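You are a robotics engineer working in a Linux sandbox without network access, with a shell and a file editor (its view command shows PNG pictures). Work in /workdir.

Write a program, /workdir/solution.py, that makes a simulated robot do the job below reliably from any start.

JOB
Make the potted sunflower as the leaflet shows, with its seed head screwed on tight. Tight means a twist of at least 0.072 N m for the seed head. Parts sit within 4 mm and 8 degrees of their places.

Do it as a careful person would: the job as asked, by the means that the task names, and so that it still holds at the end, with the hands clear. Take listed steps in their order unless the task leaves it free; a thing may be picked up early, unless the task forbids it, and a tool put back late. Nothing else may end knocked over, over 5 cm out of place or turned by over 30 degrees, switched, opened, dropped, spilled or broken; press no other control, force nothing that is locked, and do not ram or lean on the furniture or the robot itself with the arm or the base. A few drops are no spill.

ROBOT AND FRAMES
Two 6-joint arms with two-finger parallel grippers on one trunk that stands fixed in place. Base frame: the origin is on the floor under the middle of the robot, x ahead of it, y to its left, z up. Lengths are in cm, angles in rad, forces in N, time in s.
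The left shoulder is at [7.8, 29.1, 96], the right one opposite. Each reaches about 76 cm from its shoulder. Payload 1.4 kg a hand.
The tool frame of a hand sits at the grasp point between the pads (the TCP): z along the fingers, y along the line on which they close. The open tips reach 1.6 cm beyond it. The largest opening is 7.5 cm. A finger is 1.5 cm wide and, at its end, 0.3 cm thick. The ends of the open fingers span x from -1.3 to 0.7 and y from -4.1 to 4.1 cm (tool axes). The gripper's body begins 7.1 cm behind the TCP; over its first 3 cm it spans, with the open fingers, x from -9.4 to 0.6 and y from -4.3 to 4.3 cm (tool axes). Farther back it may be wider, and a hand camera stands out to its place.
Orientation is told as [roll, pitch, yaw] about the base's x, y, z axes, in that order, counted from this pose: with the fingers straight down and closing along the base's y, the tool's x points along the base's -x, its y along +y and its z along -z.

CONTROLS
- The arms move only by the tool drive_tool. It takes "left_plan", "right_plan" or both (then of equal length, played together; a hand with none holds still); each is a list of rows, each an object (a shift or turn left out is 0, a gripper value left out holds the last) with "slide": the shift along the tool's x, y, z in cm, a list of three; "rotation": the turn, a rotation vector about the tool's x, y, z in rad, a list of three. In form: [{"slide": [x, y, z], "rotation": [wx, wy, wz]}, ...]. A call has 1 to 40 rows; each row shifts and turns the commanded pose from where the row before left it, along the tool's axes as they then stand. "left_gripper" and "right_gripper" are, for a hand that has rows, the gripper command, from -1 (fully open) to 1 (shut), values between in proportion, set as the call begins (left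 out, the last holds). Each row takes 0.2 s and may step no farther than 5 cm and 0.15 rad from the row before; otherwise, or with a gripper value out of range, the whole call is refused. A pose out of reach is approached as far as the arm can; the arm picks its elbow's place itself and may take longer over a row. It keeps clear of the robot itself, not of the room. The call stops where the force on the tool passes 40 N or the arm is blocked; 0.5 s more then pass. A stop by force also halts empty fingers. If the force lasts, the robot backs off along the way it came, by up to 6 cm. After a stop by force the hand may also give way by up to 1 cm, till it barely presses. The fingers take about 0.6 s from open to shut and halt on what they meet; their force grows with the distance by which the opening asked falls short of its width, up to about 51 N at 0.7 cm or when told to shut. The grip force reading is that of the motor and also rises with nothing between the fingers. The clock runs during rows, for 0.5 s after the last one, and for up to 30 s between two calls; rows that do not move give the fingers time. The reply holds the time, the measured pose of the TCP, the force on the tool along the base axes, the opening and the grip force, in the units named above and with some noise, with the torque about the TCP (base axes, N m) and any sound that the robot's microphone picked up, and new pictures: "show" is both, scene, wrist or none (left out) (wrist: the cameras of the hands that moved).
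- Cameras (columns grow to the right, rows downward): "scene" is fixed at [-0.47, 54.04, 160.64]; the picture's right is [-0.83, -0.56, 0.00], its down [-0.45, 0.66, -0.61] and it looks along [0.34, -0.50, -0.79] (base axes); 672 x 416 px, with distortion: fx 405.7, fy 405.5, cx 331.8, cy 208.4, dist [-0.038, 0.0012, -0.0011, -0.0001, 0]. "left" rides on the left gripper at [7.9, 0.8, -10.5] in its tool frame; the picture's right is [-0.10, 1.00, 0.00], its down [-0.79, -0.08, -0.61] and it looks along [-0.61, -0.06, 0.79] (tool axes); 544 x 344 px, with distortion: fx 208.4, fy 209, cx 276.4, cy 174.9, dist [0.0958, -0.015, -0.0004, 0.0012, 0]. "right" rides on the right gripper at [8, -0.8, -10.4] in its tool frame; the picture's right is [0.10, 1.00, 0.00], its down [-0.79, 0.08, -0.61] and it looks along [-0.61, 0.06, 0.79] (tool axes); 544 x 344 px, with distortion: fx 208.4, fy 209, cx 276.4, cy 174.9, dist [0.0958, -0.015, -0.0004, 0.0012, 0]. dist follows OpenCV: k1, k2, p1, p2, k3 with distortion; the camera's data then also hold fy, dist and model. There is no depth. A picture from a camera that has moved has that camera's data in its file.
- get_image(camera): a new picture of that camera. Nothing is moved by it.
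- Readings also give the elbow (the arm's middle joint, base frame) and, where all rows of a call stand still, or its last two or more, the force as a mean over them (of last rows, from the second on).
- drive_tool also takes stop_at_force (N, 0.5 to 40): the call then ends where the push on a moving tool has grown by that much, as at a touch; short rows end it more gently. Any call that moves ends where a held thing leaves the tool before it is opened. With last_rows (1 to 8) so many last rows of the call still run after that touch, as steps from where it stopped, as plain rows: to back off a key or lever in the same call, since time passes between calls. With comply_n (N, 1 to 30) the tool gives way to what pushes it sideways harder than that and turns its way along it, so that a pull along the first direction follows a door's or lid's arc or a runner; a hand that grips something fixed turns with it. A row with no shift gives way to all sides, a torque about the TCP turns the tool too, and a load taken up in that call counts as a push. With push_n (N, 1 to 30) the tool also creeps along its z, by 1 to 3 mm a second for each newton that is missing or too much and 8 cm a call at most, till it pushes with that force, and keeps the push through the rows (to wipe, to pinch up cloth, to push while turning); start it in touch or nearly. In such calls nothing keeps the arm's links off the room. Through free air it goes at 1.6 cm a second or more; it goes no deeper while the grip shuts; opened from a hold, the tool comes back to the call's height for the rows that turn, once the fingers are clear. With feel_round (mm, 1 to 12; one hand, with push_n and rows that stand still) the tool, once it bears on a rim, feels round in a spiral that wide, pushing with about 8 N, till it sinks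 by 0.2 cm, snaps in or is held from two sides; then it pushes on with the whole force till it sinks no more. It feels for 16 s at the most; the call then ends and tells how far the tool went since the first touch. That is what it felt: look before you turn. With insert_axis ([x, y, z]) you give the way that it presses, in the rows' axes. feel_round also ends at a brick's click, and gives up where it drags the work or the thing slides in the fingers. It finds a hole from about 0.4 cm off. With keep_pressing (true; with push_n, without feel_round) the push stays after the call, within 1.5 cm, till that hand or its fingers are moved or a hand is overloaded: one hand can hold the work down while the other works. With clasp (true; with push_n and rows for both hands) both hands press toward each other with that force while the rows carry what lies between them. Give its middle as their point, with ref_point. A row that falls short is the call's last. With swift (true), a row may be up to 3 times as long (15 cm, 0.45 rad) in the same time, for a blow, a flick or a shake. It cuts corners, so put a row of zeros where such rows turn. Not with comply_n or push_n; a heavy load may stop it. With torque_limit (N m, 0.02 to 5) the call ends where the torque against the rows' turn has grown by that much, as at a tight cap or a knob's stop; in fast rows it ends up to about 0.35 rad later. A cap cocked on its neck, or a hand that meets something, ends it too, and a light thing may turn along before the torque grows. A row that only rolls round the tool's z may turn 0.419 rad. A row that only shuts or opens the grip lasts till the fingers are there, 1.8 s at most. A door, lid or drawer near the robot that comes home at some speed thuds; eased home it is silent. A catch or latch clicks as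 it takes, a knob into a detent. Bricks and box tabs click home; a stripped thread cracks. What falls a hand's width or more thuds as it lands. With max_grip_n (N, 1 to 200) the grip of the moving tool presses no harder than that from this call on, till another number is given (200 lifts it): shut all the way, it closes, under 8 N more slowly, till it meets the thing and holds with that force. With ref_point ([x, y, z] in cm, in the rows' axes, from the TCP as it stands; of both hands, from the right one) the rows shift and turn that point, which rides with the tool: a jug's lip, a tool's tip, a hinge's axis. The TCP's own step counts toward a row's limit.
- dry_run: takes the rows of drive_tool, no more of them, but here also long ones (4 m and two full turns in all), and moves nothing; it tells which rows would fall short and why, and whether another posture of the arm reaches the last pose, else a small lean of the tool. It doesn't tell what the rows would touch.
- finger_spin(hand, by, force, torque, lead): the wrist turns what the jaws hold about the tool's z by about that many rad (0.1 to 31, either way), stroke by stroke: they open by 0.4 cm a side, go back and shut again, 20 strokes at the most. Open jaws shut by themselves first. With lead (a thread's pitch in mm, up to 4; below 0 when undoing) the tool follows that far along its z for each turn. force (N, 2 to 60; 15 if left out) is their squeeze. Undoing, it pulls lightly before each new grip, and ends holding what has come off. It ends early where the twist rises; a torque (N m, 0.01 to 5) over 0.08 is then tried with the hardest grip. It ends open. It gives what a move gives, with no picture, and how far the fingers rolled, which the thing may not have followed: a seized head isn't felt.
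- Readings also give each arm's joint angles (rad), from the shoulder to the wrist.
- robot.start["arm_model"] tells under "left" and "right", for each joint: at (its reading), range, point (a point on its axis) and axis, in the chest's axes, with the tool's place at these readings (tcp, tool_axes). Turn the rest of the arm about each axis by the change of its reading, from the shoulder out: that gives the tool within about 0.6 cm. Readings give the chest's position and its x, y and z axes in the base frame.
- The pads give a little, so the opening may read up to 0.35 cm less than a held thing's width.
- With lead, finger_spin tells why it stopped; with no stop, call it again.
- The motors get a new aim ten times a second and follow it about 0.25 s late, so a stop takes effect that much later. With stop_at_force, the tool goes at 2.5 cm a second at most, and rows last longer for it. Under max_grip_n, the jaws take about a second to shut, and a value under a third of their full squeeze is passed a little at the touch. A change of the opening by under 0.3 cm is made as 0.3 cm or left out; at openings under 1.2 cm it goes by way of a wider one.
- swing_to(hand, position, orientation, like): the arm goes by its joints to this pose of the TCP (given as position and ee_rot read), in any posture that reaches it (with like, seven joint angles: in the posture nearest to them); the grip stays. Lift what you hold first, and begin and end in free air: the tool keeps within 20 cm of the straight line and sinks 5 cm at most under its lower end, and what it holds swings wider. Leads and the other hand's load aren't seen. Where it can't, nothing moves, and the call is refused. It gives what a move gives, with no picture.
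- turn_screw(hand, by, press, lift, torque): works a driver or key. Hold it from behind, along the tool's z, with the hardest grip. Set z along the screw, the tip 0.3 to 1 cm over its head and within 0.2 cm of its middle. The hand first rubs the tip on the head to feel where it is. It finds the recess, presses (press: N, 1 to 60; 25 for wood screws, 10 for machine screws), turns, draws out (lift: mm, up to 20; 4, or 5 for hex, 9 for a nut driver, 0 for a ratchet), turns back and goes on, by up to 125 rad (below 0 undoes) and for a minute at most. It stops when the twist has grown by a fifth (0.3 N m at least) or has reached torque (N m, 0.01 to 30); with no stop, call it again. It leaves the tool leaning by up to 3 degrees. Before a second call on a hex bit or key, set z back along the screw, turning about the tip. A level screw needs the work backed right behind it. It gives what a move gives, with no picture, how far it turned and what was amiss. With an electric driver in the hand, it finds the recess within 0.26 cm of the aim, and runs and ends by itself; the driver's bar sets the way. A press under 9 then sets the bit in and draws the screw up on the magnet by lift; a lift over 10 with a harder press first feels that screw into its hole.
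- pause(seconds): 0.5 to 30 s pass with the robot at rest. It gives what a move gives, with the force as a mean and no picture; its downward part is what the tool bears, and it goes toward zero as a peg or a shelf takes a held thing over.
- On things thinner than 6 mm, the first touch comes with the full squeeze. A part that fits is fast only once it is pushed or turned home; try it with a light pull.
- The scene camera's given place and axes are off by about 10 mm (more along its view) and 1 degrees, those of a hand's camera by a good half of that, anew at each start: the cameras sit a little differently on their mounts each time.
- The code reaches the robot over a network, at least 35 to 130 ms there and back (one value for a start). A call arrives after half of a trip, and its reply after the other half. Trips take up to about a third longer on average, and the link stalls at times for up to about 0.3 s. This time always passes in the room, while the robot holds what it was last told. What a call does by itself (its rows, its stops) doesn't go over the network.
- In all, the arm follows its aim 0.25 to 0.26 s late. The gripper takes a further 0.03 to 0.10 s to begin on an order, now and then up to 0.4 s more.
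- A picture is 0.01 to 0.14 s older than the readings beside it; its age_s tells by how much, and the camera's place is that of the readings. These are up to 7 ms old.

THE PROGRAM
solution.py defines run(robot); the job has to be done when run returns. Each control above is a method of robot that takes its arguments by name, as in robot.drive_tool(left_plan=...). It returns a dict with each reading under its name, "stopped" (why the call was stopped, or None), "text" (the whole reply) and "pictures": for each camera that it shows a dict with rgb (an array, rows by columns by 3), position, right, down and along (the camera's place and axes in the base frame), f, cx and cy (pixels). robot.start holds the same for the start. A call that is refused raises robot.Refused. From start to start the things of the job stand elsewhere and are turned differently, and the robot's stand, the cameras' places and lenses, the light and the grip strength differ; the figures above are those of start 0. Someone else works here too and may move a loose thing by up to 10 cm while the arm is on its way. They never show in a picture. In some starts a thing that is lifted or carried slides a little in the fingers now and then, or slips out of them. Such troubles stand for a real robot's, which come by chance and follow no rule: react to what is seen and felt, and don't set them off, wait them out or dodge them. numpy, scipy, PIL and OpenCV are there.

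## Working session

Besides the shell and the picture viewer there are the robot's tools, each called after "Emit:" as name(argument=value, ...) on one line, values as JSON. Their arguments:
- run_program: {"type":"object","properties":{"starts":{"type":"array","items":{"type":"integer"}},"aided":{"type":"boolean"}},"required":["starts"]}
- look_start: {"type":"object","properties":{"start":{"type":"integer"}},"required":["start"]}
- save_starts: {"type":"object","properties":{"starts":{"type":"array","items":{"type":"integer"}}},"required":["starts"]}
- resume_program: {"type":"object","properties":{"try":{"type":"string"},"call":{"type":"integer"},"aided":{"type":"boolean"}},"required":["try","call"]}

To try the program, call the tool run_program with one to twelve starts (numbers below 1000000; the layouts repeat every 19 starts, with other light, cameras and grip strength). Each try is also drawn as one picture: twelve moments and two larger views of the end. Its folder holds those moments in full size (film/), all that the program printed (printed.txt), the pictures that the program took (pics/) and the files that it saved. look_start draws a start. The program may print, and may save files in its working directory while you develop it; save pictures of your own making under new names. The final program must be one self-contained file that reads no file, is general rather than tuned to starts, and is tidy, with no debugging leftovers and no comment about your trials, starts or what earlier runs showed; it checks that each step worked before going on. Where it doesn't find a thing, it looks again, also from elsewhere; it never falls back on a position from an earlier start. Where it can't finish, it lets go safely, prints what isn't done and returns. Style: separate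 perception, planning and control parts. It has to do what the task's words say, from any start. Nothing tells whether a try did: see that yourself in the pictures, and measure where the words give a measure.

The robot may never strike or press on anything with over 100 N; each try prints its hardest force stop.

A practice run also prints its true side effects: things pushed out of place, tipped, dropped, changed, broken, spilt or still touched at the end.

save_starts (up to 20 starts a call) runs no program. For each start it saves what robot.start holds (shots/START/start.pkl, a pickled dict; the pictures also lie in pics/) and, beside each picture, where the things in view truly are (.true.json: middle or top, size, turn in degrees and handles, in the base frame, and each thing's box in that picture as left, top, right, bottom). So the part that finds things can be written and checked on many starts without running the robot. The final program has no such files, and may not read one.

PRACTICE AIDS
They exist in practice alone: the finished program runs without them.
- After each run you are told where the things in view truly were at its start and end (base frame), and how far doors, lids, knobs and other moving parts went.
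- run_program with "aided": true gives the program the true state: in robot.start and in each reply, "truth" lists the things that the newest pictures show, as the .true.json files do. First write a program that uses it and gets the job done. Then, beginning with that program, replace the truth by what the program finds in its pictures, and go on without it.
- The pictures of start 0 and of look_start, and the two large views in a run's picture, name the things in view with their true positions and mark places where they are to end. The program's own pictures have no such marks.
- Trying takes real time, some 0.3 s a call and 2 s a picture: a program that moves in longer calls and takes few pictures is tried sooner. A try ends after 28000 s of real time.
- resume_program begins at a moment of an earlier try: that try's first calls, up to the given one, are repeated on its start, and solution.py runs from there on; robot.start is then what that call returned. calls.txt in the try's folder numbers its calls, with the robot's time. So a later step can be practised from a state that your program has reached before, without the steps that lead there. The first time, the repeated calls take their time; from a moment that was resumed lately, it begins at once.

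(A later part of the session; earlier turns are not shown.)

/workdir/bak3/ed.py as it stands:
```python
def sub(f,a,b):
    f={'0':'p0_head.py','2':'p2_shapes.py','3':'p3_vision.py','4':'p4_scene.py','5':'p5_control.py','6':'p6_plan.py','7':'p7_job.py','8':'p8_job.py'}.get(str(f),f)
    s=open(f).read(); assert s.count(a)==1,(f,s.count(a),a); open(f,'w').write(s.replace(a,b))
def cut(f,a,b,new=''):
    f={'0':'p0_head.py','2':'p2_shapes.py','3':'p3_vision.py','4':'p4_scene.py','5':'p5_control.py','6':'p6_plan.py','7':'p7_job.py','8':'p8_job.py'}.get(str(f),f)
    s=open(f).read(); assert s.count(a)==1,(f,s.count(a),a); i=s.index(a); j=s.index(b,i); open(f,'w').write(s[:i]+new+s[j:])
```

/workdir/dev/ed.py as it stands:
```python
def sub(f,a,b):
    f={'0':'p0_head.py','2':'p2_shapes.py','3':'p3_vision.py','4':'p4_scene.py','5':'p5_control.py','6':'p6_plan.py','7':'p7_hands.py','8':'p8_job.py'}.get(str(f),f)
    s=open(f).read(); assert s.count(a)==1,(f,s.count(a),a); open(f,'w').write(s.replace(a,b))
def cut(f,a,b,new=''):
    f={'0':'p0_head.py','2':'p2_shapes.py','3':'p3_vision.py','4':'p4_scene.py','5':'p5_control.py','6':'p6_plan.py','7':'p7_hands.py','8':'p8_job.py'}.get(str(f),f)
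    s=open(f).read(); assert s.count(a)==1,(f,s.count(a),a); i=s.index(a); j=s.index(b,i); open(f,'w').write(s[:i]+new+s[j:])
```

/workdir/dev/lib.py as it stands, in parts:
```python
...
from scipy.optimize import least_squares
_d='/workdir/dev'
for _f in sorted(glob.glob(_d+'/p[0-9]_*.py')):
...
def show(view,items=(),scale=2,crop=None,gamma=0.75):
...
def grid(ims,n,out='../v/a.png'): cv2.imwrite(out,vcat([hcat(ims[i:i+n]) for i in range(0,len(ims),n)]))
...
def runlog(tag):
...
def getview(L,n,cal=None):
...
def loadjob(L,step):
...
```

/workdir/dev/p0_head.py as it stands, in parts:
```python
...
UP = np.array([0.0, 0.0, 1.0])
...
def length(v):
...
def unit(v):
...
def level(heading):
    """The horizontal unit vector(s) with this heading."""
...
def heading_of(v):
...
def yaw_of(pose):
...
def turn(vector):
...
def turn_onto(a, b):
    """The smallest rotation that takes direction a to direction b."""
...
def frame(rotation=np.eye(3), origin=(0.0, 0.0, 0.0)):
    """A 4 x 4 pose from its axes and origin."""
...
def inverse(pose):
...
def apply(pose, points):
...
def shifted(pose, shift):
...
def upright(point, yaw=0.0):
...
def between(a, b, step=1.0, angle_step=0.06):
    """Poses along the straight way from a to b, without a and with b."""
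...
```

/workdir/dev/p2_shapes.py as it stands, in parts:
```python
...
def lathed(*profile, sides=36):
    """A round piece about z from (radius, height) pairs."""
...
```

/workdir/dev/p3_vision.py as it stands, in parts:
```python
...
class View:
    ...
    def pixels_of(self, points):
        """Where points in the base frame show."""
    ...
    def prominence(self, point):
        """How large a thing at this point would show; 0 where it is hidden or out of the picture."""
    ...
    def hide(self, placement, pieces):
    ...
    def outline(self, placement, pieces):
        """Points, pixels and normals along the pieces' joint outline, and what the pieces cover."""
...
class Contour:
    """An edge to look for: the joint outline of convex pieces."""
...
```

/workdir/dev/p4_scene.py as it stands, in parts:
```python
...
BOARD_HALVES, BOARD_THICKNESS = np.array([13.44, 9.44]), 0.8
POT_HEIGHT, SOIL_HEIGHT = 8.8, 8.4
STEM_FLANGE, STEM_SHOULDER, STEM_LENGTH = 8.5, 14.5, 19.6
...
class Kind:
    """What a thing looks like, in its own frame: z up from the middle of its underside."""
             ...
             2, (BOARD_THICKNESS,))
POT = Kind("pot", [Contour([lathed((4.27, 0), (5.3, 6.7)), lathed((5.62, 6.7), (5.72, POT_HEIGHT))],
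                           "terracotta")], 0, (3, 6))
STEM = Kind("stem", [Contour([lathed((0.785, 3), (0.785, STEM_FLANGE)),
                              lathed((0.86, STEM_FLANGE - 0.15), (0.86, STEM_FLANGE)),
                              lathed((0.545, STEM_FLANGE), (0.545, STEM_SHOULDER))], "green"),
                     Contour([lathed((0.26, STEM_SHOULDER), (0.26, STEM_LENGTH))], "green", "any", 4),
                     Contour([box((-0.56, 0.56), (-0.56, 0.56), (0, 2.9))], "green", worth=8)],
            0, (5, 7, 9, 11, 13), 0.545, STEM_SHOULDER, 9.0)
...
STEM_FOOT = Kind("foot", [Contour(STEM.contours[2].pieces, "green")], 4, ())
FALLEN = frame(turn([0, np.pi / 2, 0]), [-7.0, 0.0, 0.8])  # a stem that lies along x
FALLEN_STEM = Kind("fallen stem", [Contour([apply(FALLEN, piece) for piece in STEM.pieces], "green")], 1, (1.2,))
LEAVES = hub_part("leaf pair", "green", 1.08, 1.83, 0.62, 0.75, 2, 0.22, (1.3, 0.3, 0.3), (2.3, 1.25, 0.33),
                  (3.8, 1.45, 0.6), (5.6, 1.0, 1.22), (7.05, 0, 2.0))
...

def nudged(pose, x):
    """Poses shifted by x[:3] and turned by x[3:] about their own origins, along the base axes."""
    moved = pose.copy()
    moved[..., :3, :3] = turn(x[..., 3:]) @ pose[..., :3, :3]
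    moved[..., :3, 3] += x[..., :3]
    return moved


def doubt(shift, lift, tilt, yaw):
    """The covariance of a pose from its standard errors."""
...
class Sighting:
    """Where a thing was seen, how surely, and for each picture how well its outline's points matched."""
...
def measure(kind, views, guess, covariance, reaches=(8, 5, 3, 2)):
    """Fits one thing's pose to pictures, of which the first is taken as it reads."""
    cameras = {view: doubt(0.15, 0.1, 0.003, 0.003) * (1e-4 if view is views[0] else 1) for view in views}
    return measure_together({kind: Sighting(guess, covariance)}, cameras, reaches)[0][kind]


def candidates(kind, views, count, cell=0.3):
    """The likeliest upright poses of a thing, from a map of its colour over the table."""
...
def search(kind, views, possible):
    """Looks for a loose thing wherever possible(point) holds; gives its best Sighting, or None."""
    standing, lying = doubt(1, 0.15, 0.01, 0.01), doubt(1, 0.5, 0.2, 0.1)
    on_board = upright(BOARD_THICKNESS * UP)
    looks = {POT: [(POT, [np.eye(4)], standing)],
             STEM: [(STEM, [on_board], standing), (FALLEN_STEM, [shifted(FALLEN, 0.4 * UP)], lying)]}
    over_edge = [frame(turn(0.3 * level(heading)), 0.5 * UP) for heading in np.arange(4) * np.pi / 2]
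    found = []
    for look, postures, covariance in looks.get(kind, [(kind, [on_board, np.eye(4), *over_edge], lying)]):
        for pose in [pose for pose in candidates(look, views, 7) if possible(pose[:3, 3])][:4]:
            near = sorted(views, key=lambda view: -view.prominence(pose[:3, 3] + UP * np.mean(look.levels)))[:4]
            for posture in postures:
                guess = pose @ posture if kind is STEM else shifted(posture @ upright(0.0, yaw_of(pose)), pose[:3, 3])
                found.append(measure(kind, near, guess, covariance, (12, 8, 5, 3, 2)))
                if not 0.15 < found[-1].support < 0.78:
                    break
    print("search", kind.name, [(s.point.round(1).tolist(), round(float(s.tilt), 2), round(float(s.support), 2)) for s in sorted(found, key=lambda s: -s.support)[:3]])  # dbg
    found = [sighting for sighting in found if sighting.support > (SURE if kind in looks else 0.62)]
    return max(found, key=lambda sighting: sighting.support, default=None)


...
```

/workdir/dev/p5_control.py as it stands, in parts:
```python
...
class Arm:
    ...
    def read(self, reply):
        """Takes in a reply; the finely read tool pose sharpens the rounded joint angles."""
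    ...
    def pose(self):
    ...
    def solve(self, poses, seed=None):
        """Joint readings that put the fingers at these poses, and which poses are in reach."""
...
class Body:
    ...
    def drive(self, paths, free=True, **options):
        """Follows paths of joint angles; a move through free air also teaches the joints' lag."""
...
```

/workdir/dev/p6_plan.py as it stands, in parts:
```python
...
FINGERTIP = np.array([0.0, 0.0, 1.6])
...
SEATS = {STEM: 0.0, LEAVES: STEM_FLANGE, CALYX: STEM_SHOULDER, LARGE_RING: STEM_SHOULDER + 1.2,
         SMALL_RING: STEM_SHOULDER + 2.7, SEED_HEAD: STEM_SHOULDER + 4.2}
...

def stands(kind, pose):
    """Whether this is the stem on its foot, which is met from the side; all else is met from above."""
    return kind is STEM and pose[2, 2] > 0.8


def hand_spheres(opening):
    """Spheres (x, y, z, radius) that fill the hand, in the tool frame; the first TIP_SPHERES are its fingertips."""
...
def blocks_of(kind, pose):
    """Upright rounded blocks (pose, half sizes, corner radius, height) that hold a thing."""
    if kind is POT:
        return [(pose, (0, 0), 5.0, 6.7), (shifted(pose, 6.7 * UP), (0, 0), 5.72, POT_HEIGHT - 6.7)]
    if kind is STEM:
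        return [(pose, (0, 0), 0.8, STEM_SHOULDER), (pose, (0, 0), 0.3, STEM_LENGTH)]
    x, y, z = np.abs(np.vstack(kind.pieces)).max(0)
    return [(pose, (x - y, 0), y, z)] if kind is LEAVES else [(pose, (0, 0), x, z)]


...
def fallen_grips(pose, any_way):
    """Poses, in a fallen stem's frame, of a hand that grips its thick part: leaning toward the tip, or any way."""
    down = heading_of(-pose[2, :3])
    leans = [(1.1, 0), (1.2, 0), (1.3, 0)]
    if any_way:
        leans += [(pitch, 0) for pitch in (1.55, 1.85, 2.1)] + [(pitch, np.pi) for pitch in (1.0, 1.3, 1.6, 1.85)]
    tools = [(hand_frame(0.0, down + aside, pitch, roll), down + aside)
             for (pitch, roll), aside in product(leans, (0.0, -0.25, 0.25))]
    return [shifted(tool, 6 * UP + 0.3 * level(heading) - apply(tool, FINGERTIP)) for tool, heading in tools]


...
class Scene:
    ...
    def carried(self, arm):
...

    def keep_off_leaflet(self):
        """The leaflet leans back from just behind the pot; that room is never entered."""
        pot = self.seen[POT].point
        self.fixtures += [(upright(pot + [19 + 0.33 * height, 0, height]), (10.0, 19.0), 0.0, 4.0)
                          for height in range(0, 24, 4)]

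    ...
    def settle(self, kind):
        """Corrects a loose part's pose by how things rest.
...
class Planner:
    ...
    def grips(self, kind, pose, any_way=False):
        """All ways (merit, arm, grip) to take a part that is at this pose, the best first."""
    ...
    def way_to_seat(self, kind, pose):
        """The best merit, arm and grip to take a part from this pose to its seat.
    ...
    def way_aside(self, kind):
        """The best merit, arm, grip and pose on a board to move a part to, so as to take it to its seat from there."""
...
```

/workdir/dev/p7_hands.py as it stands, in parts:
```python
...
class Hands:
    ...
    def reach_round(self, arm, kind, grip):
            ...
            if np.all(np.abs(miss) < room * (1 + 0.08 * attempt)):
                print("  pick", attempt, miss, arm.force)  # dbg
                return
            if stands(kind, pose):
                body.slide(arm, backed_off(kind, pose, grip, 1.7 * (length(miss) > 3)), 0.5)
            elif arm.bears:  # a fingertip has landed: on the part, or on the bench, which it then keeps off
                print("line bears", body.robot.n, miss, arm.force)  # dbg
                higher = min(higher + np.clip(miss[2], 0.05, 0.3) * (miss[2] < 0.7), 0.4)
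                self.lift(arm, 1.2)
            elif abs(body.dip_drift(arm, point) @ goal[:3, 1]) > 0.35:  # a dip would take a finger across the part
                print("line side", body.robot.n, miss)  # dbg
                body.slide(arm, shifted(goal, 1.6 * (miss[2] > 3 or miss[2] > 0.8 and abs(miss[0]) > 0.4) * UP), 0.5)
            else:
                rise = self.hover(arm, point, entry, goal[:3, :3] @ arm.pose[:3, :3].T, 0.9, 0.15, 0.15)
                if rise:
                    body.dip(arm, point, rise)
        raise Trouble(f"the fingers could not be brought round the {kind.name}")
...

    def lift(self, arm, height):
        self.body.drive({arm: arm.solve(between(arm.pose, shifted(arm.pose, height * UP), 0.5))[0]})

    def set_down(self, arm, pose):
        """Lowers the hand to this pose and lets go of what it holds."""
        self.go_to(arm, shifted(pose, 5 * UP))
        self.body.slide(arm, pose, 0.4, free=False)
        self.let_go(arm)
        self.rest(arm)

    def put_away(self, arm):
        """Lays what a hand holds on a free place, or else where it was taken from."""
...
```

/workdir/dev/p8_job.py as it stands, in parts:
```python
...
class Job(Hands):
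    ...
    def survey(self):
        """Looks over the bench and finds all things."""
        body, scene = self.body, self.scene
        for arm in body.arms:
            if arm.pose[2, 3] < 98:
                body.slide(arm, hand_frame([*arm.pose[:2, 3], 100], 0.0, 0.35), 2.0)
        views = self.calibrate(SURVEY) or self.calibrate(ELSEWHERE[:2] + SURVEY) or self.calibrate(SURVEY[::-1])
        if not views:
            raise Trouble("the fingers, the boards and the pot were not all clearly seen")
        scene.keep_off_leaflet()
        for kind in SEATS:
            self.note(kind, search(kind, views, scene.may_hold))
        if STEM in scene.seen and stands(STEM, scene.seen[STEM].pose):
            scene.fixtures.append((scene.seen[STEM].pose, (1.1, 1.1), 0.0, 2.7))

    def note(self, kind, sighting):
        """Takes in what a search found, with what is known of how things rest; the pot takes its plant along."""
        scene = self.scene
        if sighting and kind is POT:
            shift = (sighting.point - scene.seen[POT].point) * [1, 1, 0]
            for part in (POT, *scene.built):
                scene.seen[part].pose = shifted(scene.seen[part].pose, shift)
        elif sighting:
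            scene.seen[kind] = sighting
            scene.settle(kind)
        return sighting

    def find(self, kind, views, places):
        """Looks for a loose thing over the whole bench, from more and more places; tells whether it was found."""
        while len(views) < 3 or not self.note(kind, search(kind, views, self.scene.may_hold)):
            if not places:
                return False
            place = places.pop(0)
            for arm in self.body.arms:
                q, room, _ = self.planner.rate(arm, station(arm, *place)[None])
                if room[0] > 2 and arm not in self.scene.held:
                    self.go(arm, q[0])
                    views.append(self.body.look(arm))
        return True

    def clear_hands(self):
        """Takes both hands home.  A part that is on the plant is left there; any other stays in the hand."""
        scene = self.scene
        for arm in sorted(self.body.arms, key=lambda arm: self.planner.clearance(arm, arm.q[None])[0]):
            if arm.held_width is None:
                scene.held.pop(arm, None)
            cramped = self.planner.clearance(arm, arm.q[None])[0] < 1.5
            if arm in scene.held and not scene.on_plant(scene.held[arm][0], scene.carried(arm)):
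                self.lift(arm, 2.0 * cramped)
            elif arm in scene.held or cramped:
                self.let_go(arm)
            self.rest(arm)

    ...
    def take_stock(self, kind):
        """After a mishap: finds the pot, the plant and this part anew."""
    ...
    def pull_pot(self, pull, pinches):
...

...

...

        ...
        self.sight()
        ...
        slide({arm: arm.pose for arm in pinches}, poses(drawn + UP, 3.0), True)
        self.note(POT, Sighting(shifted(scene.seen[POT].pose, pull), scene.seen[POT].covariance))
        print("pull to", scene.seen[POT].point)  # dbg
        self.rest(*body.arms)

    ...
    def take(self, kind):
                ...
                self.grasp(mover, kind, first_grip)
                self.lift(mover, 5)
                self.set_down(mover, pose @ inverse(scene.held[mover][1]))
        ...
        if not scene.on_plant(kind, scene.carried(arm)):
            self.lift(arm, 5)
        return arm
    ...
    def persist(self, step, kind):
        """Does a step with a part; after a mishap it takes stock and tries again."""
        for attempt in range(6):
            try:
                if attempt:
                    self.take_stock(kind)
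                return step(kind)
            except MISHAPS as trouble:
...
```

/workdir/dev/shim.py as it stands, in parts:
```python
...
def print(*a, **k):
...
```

View /workdir/v/a.png

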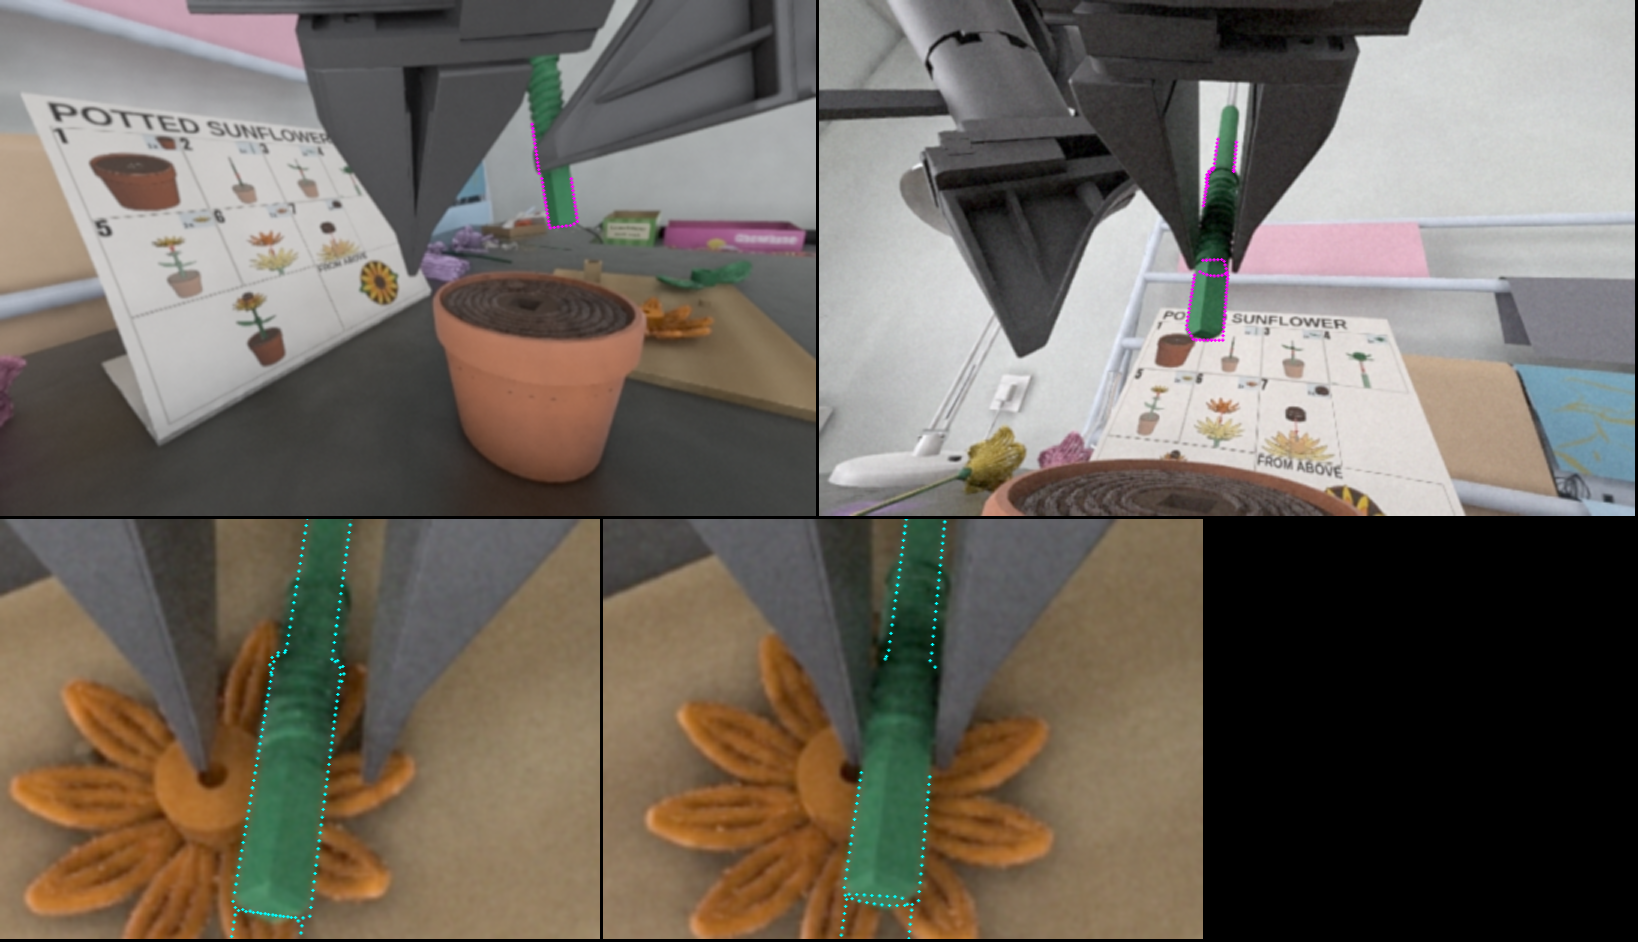

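```bash
cd /workdir/dev; cat > /tmp/e.py <<'E'
import sys; sys.path.insert(0,'/workdir/dev')
from ed import *
sub(4,'''FALLEN = frame(turn([0, np.pi / 2, 0]), [-7.0, 0.0, 0.8])  # a stem that lies along x
FALLEN_STEM = Kind("fallen stem", [Contour([apply(FALLEN, piece) for piece in STEM.pieces], "green")], 1, (1.2,))
''','''BARE_STEM = Kind("bare stem", [Contour(STEM.pieces + [lathed((0.7, 0), (0.7, 3))], "green")], 0, ())
FALLEN = frame(turn([0, np.pi / 2, 0]), [-7.2, 0.0, 0.8])  # a stem that lies along x
FALLEN_STEM = Kind("fallen stem", [Contour([apply(FALLEN, piece) for piece in BARE_STEM.pieces], "green")], 1, (1.2,))
''')
sub(6,'''def stands(kind, pose):
    """Whether this is the stem on its foot, which is met from the side; all else is met from above."""
    return kind is STEM and pose[2, 2] > 0.8


''','')
sub(4,'''def nudged(pose, x):''','''def stands(kind, pose):
    """Whether this is the stem on its foot, which is met from the side; all else is met from above."""
    return kind is STEM and pose[2, 2] > 0.8


def nudged(pose, x):''')
sub(4,'''    """Fits one thing's pose to pictures, of which the first is taken as it reads."""
''','''    """Fits one thing's pose to pictures, of which the first is taken as it reads."""
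    kind = BARE_STEM if kind is STEM and not stands(kind, guess) else kind
''')
sub(4,'''             STEM: [(STEM, [on_board], standing), (FALLEN_STEM, [shifted(FALLEN, 0.4 * UP)], lying)]}
''','''             STEM: [(STEM, [on_board], standing),
                    (FALLEN_STEM, [upright(0.4 * UP, yaw) @ FALLEN for yaw in (0, np.pi)], lying)]}
''')
sub(6,'''    return [shifted(tool, 6 * UP + 0.3 * level(heading) - apply(tool, FINGERTIP)) for tool, heading in tools]
''','''    return [shifted(tool, height * UP + 0.3 * level(heading) - apply(tool, FINGERTIP))
            for height in ((6.0, 4.0, 11.5) if any_way else (6.0,)) for tool, heading in tools]
''')
sub(6,'''    """Poses, in a fallen stem's frame, of a hand that grips its thick part: leaning toward the tip, or any way."""''',
'''    """Poses, in a fallen stem's frame, of a hand that grips it: at its thick part and toward its tip, or any way."""''')
sub(7,'''    def set_down(self, arm, pose):''','''    def lift_off(self, arm):
        """Lifts a part that was just taken, after drawing it out from under the pot's rim."""
        points = apply(self.scene.carried(arm), np.vstack(self.scene.held[arm][0].pieces)) - self.scene.seen[POT].point
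        nearest = min(points * [1, 1, 0], key=length)
        if points[:, 2].min() < POT_HEIGHT - 2 and length(nearest) < POT_RADIUS + 1.5:
            self.shift(arm, 0.8 * UP + (POT_RADIUS + 2) * unit(nearest) - nearest)
        self.shift(arm, 5 * UP)

    def set_down(self, arm, pose):''')
sub(7,'''    def lift(self, arm, height):
        self.body.drive({arm: arm.solve(between(arm.pose, shifted(arm.pose, height * UP), 0.5))[0]})
''','''    def shift(self, arm, shift):
        """Moves the hand in a straight line, as far as the arm's reach allows."""
        self.body.drive({arm: arm.solve(between(arm.pose, shifted(arm.pose, shift), 0.5))[0]})
''')
sub(7,'self.lift(arm, 1.2)','self.shift(arm, 1.2 * UP)')
sub(8,'self.lift(arm, 2.0 * cramped)','self.shift(arm, 2.0 * cramped * UP)')
sub(8,'self.lift(mover, 5)','self.lift_off(mover)')
sub(8,'self.lift(arm, 5)','self.lift_off(arm)')
sub(4,'POT_HEIGHT, SOIL_HEIGHT = 8.8, 8.4','POT_RADIUS, POT_HEIGHT, SOIL_HEIGHT = 5.72, 8.8, 8.4')
sub(4,'(5.72, POT_HEIGHT)','(POT_RADIUS, POT_HEIGHT)')
sub(6,'(0, 0), 5.72, POT_HEIGHT','(0, 0), POT_RADIUS, POT_HEIGHT')
E
python3 /tmp/e.py; grep -n "\.lift(" p*.py; cat > /tmp/r4.py <<'E'
exec(open('/workdir/dev/lib.py').read())
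for tag,a,b in (('033_start63',40,72),('033_start60',50,66)):
    L=runlog(tag); job=loadjob(L,1); sc=job.scene; pl=job.planner
    ns=[v['n'] for v in L['views'] if a<=v['n']<=b]; print(ns)
    for m in (4,len(ns)):
        V=[getview(L,n) for n in ns[:m]]
        t0=time.time(); s=search(STEM,V,sc.may_hold); print(time.time()-t0)
        if s: print(apply(s.pose,9.8*UP),s.axis,s.support)
    print([v for v in L['views'] if v['n']==ns[-1]][0]['truth']['sunflower stem'])
    sc.seen[POT]=search(POT,V,sc.may_hold); sc.seen[STEM]=s; sc.settle(STEM)
    for arm in job.body.arms: arm.q=pl.home[arm]; arm.opening=0
    t0=time.time(); print(pl.way_to_seat(STEM,s.pose)[0],len(pl.grips(STEM,s.pose,True)),pl.way_aside(STEM)[0],time.time()-t0)
L=runlog('033_start63')
for f in L['fits']:
    if 141<=f['at']<=160:
        v=getview(L,f['views'][0]); P,C,_=f['things']['STEM']
        if f['at']==141: G=P
        s=measure(STEM,[v],G,C,(16,11,7,4,3,2)); G=s.pose; print(f['at'],apply(s.pose,9.8*UP),s.axis,s.support,v.log['truth']['sunflower stem']['centre'])
E
python3 /tmp/r4.py
```

```text
[45, 47, 49, 51, 56, 57, 61, 63, 67, 70]
search stem [([50.5, -14.5, 76.5], 1.64, 0.57), ([57.7, -2.3, 75.6], 1.5, 0.47), ([42.5, -29.1, 76.4], 1.61, 0.4)]
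0.8077836036682129
[55.506 -6.107 75.866] [ 0.508  0.859 -0.066] 0.5704302585994204
search stem [([34.4, -40.9, 76.6], 1.53, 0.36), ([42.1, -28.6, 76.6], 1.55, 0.32), ([50.8, -14.5, 76.2], 1.64, 0.31)]
1.0877835750579834
{'name': 'sunflower stem', 'centre': [55.6, -5.6, 75.8], 'size': [1.7, 1.7, 19.6], 'yaw': -171.0, 'tilt': 93, 'foot_top_z': [74.4, 77.3], 'call': 70}
search pot [([47.7, 1.1, 74.7], 0.01, 0.95)]Traceback (most recent call last):
  File "/tmp/r4.py", line 10, in <module>
    sc.seen[POT]=search(POT,V,sc.may_hold); sc.seen[STEM]=s; sc.settle(STEM)
                                                             ~~~~~~~~~^^^^^^
  File "/workdir/dev/p6_plan.py", line 195, in settle
    if stands(kind, seen.pose):
                    ^^^^^^^^^
AttributeError: 'NoneType' object has no attribute 'pose'
```

```bash
cd /workdir/dev; cat > /tmp/r5.py <<'E'
exec(open('/workdir/dev/lib.py').read())
L=runlog('033_start63'); job=loadjob(L,1); sc=job.scene
ns=[v['n'] for v in L['views'] if 40<=v['n']<=72]
V=[getview(L,n) for n in ns]
ax=np.array([0.508,0.859,-0.055]); P=frame(turn_onto(UP,unit(ax)),np.array([55.6,-5.9,75.8])-9.8*ax)
print([round(v.prominence(apply(P,7*UP)),3) for v in V])
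print([c[:3,3].round(1).tolist()+[round(yaw_of(c),2)] for c in candidates(FALLEN_STEM,V,7)], apply(P,7.2*UP),heading_of(ax))
ims=[]
for v in V:
    s=measure(STEM,[v],P,doubt(1,0.5,0.2,0.1),(12,8,5,3,2)); c=v.pixels_of(apply(P,7*UP)); print(v.n,round(s.support,2),len(s.outlines[0]))
    im=show(v,[(v.outline(inverse(v.camera)@s.pose,BARE_STEM.pieces)[1],(255,0,255))],3,(c[0]-60,c[1]-50,c[0]+60,c[1]+50)); ims.append(im)
grid(ims,4)
E
python3 /tmp/r5.py
```

```text
[np.float64(0.017), np.float64(0.019), np.float64(0.0), np.float64(0.021), np.float64(0.032), np.float64(0.0), np.float64(0.021), np.float64(0.024), np.float64(0.031), np.float64(0.032)]
[[38.2, -35.0, 75.0, np.float64(0.99)], [53.8, -8.9, 75.0, np.float64(1.1)], [69.1, -37.1, 75.0, np.float64(-0.12)], [53.5, 36.4, 75.0, np.float64(-1.55)], [34.0, -44.3, 75.0, np.float64(-1.88)], [41.8, 19.6, 75.0, np.float64(1.43)], [49.9, -18.5, 75.0, np.float64(-1.88)]] [54.281 -8.13  75.943] 1.036735221673306
45 0.06 69
47 0.94 52
49 0.0 15
51 0.97 56
56 0.0 124
57 0.8 21
61 0.34 76
63 0.93 65
67 0.19 78
70 0.44 101
```

View /workdir/v/a.png

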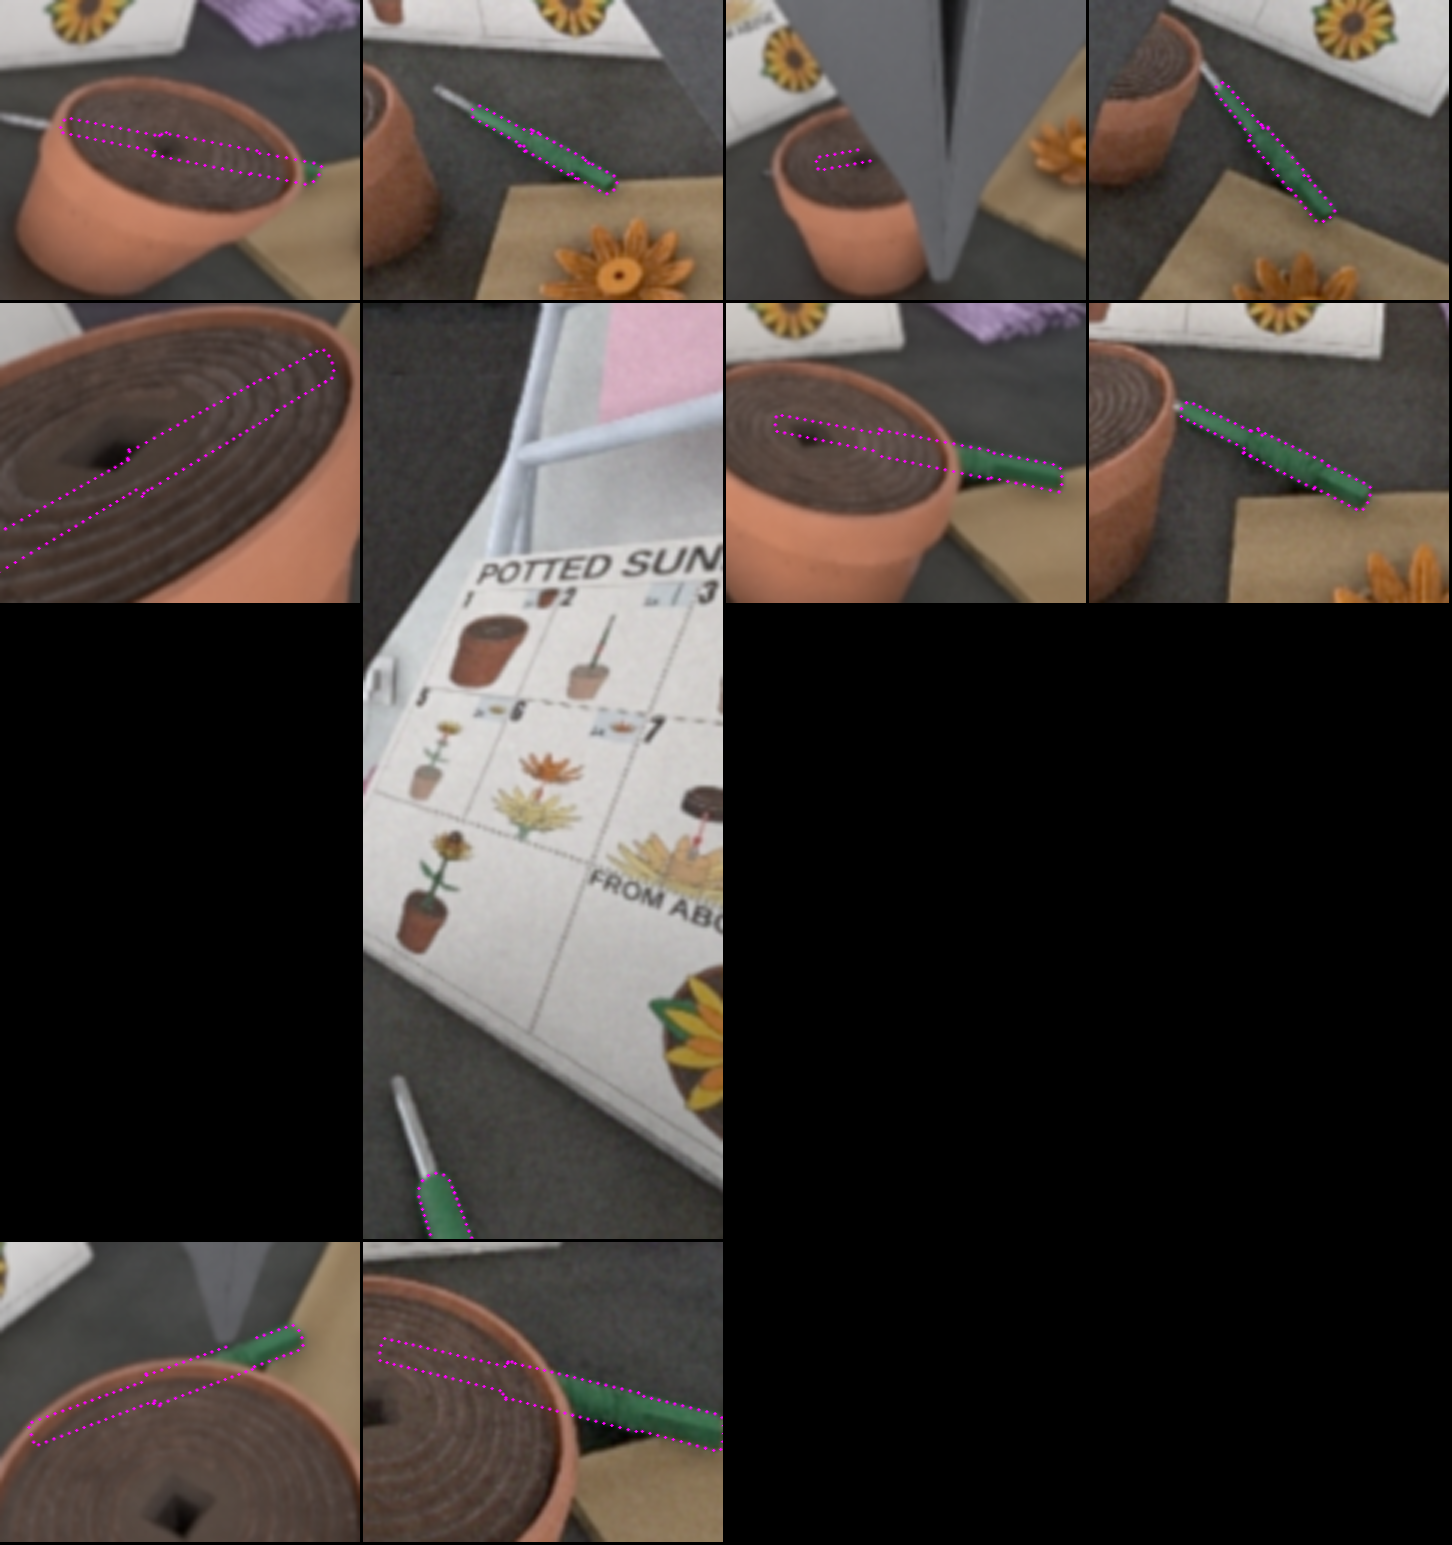

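```bash
cd /workdir/dev; cat > /tmp/e.py <<'E'
import sys; sys.path.insert(0,'/workdir/dev')
from ed import *
sub(8,'''            self.note(kind, search(kind, views, scene.may_hold))
''','''            self.seek(kind, views)
''')
cut(8,'    def note(self, kind, sighting):','    def find(self','''    def seek(self, kind, views):
        """Searches the pictures for a loose thing and notes where it is; tells whether it was found."""
        scene = self.scene
        if kind is not POT:
            for view in views:
                view.hide(inverse(view.camera) @ scene.seen[POT].pose, POT.pieces)
        sighting = search(kind, views, scene.may_hold)
        if sighting and kind is POT:
            scene.move_plant(sighting.point - scene.seen[POT].point)
        elif sighting:
            scene.seen[kind] = sighting
            scene.settle(kind)
        return sighting is not None

''')
sub(8,'not self.note(kind, search(kind, views, self.scene.may_hold)):','not self.seek(kind, views):')
sub(8,'''        self.note(POT, Sighting(shifted(scene.seen[POT].pose, pull), scene.seen[POT].covariance))
''','''        scene.move_plant(pull)
''')
sub(6,'''    def keep_off_leaflet(self):''','''    def move_plant(self, shift):
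        """Notes that the pot has gone along the table, with all that is in it."""
        for kind in (POT, *self.built):
            self.seen[kind].pose = shifted(self.seen[kind].pose, shift * [1, 1, 0])

    def keep_off_leaflet(self):''')
E
python3 /tmp/e.py; cat > /tmp/r6.py <<'E'
import sys
exec(open('/workdir/dev/lib.py').read())
import builtins
for d in sorted(glob.glob('/workdir/runs/03[123]*'))[int(sys.argv[1])::2]:
    tag=os.path.basename(d); L=runlog(tag); job=loadjob(L,1); sc=job.scene
    cal={a.name:dict(offsets=a.offsets,mount=a.mount,grip=a.grip,stand=a.stand) for a in job.body.arms}
    V=[getview(L,v['n'],cal) for v in L['views'] if 10<v['n']<=22]
    out=[]; _p=builtins.print; print=lambda *a,**k:None
    for k in SEATS:
        old=sc.seen[k]; ok=job.seek(k,V); s=sc.seen[k]
        out.append('%.2f>%.2f d%.1f'%(old.support,s.support,length(old.point-s.point)) if ok else 'NONE')
    print=_p; print(tag,len(V),*out,sep=' | ')
E
(python3 /tmp/r6.py 0 > /tmp/o0 & python3 /tmp/r6.py 1 > /tmp/o1; wait); cat /tmp/o0 /tmp/o1
```

```text
031_start38 | 8 | 0.92>0.92 d0.0 | 0.85>0.85 d0.1 | 0.87>0.87 d0.1 | 0.81>0.81 d0.3 | 0.86>0.86 d0.2 | 0.93>0.92 d0.5
031_start44 | 8 | 0.86>0.86 d0.0 | 0.89>0.89 d0.1 | 0.91>0.91 d0.2 | 0.85>0.85 d0.4 | 0.79>0.78 d0.2 | 0.90>0.90 d0.1
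031_start48 | 8 | 0.95>0.95 d0.0 | 0.90>0.90 d0.2 | 0.89>0.89 d0.3 | 0.85>0.85 d0.0 | 0.91>0.91 d0.0 | 0.92>0.97 d0.4
032_start38 | 8 | 0.91>0.91 d0.0 | 0.88>0.88 d0.0 | 0.86>0.86 d0.0 | 0.78>0.78 d0.0 | 0.87>0.87 d0.0 | 0.94>0.94 d0.0
032_start49 | 8 | 0.89>0.89 d0.0 | 0.93>0.93 d0.0 | 0.93>0.93 d0.0 | 0.82>0.82 d0.0 | 0.83>0.83 d0.0 | 0.98>0.98 d0.0
032_start52 | 8 | 0.91>0.91 d0.0 | 0.96>0.96 d0.0 | 0.79>0.79 d0.0 | 0.79>0.79 d0.0 | 0.89>0.89 d0.0 | 0.93>0.93 d0.0
033_start57 | 8 | 0.93>0.93 d0.0 | 0.88>0.88 d0.0 | 0.86>0.86 d0.0 | 0.83>0.83 d0.0 | 0.89>0.89 d0.0 | 0.99>0.99 d0.0
033_start62 | 8 | 0.82>0.82 d0.0 | 0.91>0.91 d0.0 | 0.89>0.89 d0.0 | 0.79>0.79 d0.0 | 0.85>0.85 d0.0 | 0.93>0.93 d0.0
031_start41 | 8 | 0.91>0.91 d0.0 | 0.94>0.94 d0.1 | 0.79>0.79 d0.1 | 0.72>0.72 d0.2 | 0.88>0.88 d0.0 | 0.94>0.95 d0.3
031_start47 | 8 | 0.90>0.90 d0.0 | 0.90>0.90 d0.2 | 0.89>0.89 d0.2 | 0.82>0.82 d0.2 | 0.89>0.89 d0.2 | 0.83>0.81 d0.0
031_start49 | 8 | 0.83>0.83 d0.0 | 0.91>0.91 d0.0 | 0.90>0.90 d0.2 | 0.82>0.82 d0.2 | 0.86>0.86 d0.0 | 0.97>0.98 d0.5
032_start47 | 8 | 0.91>0.91 d0.0 | 0.90>0.90 d0.0 | 0.92>0.92 d0.0 | 0.81>0.81 d0.0 | 0.89>0.89 d0.0 | 0.83>0.83 d0.0
032_start51 | 8 | 0.92>0.94 d0.0 | 0.94>0.93 d0.1 | 0.89>0.89 d0.0 | 0.81>0.81 d0.0 | 0.87>0.87 d0.0 | 0.94>0.94 d0.0
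032_start54 | 8 | 0.93>0.93 d0.0 | 0.89>0.89 d0.0 | 0.90>0.90 d0.0 | 0.80>0.80 d0.0 | 0.83>0.83 d0.0 | 0.96>0.96 d0.0
033_start60 | 8 | 0.90>0.90 d0.0 | 0.93>0.93 d0.0 | 0.85>0.85 d0.0 | 0.79>0.79 d0.0 | 0.88>0.88 d0.0 | 0.94>0.94 d0.0
033_start63 | 8 | 0.89>0.89 d0.0 | 0.89>0.89 d0.0 | 0.90>0.90 d0.0 | 0.82>0.82 d0.0 | 0.88>0.88 d0.0 | 0.89>0.89 d0.0
```

```bash
cd /workdir/dev; cat > /tmp/r4.py <<'E'
exec(open('/workdir/dev/lib.py').read())
for tag,a,b in (('033_start63',40,72),('033_start60',50,66)):
    L=runlog(tag); job=loadjob(L,1); sc=job.scene; pl=job.planner
    ns=[v['n'] for v in L['views'] if a<=v['n']<=b]; print(ns)
    V=[getview(L,n) for n in ns[:4]]
    job.seek(POT,V); print(job.seek(STEM,V)); s=sc.seen[STEM]
    print(apply(s.pose,9.8*UP),s.axis,s.support)
    print([v for v in L['views'] if v['n']==ns[-1]][0]['truth']['sunflower stem'])
    for arm in job.body.arms: arm.q=pl.home[arm]; arm.opening=0
    t0=time.time(); print(pl.way_to_seat(STEM,s.pose)[0],len(pl.grips(STEM,s.pose,True)),pl.way_aside(STEM)[0],time.time()-t0)
L=runlog('033_start63')
for f in L['fits']:
    if 141<=f['at']<=160:
        v=getview(L,f['views'][0]); P,C,_=f['things']['STEM']
        if f['at']==141: G=P@upright(2.5*UP)
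        s=measure(STEM,[v],G,C,(16,11,7,4,3,2)); G=s.pose; print(f['at'],apply(s.pose,9.8*UP),s.axis,s.support,v.log['truth']['sunflower stem']['centre'])
E
python3 /tmp/r4.py
```

```text
[45, 47, 49, 51, 56, 57, 61, 63, 67, 70]
search pot [([47.3, 0.8, 74.9], 0.01, 0.94)]
search stem [([50.5, -14.5, 76.5], 1.64, 0.95), ([42.5, -29.1, 76.4], 1.61, 0.4), ([34.4, -41.3, 76.2], 1.52, 0.37)]
True
[55.501 -6.111 75.871] [ 0.508  0.859 -0.064] 0.9504588146125321
{'name': 'sunflower stem', 'centre': [55.6, -5.6, 75.8], 'size': [1.7, 1.7, 19.6], 'yaw': -171.0, 'tilt': 93, 'foot_top_z': [74.4, 77.3], 'call': 70}
-inf 2 1.5561877729265532 0.5801055431365967
[54, 56, 58, 60, 64]
search pot [([40.7, 0.1, 74.8], 0.01, 0.93)]
search stem [([42.9, -19.2, 76.9], 1.69, 0.7), ([29.1, -23.2, 75.5], 1.48, 0.43), ([58.6, 29.3, 76.6], 1.93, 0.25)]
True
[ 33.573 -21.885  76.105] [-0.955 -0.271 -0.12 ] 0.6965678352117538
{'name': 'sunflower stem', 'centre': [33.4, -21.9, 76.3], 'size': [1.7, 1.7, 19.6], 'yaw': -84.0, 'tilt': 99, 'foot_top_z': [73.5, 79.1], 'call': 64}
-inf 5 -2.6150470057964776 1.2910666465759277
141 [ 47.848 -22.204  76.829] [ 0.913 -0.393 -0.108] 0.9923664122137404 [48.1, -21.6, 76.9]
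143 [ 47.979 -22.231  76.962] [ 0.913 -0.391 -0.121] 0.9774436090225563 [48.1, -21.6, 76.9]
145 [ 47.849 -22.244  76.913] [ 0.911 -0.391 -0.134] 0.9548474640297375 [48.1, -21.6, 76.9]
147 [ 47.805 -22.279  76.801] [ 0.908 -0.389 -0.155] 0.9924812030075187 [48.1, -21.6, 76.9]
149 [ 47.788 -22.284  76.817] [ 0.907 -0.389 -0.159] 0.9724137931034482 [48.1, -21.6, 76.9]
151 [ 47.795 -22.081  76.82 ] [ 0.904 -0.395 -0.167] 0.9781741951193128 [48.1, -21.6, 77.0]
155 [ 47.794 -21.99   76.829] [ 0.904 -0.394 -0.166] 0.9604430439717629 [48.1, -21.6, 76.9]
158 [ 47.809 -21.955  76.9  ] [ 0.889 -0.42  -0.181] 0.9520560677786519 [48.1, -21.5, 77.1]
160 [ 48.132 -21.32   77.031] [ 0.903 -0.398 -0.164] 0.7650228667259217 [48.4, -20.8, 77.1]
```

```bash
cd /workdir/dev; cat > /tmp/e.py <<'E'
import sys; sys.path.insert(0,'/workdir/dev')
from ed import *
sub(8,'''        """Does a step with a part; after a mishap it takes stock and tries again."""
        for attempt in range(6):
            try:
                if attempt:
                    self.take_stock(kind)
''','''        """Does a step with a part; after a mishap it takes stock and tries again, at times with a new grip."""
        for attempt in range(8):
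            try:
                if attempt:
                    self.take_stock(kind)
                if attempt in (3, 6) and self.scene.held:
                    self.put_away(*self.scene.held)
''')
E
python3 /tmp/e.py; sed -i 's/^_SEED=0; _PD=.*/_SEED=0; _PD={STEM:1.0}/' x_drop.py; python3 build.py stop=2 extra=x_drop.py
```

```text
2241 lines
```

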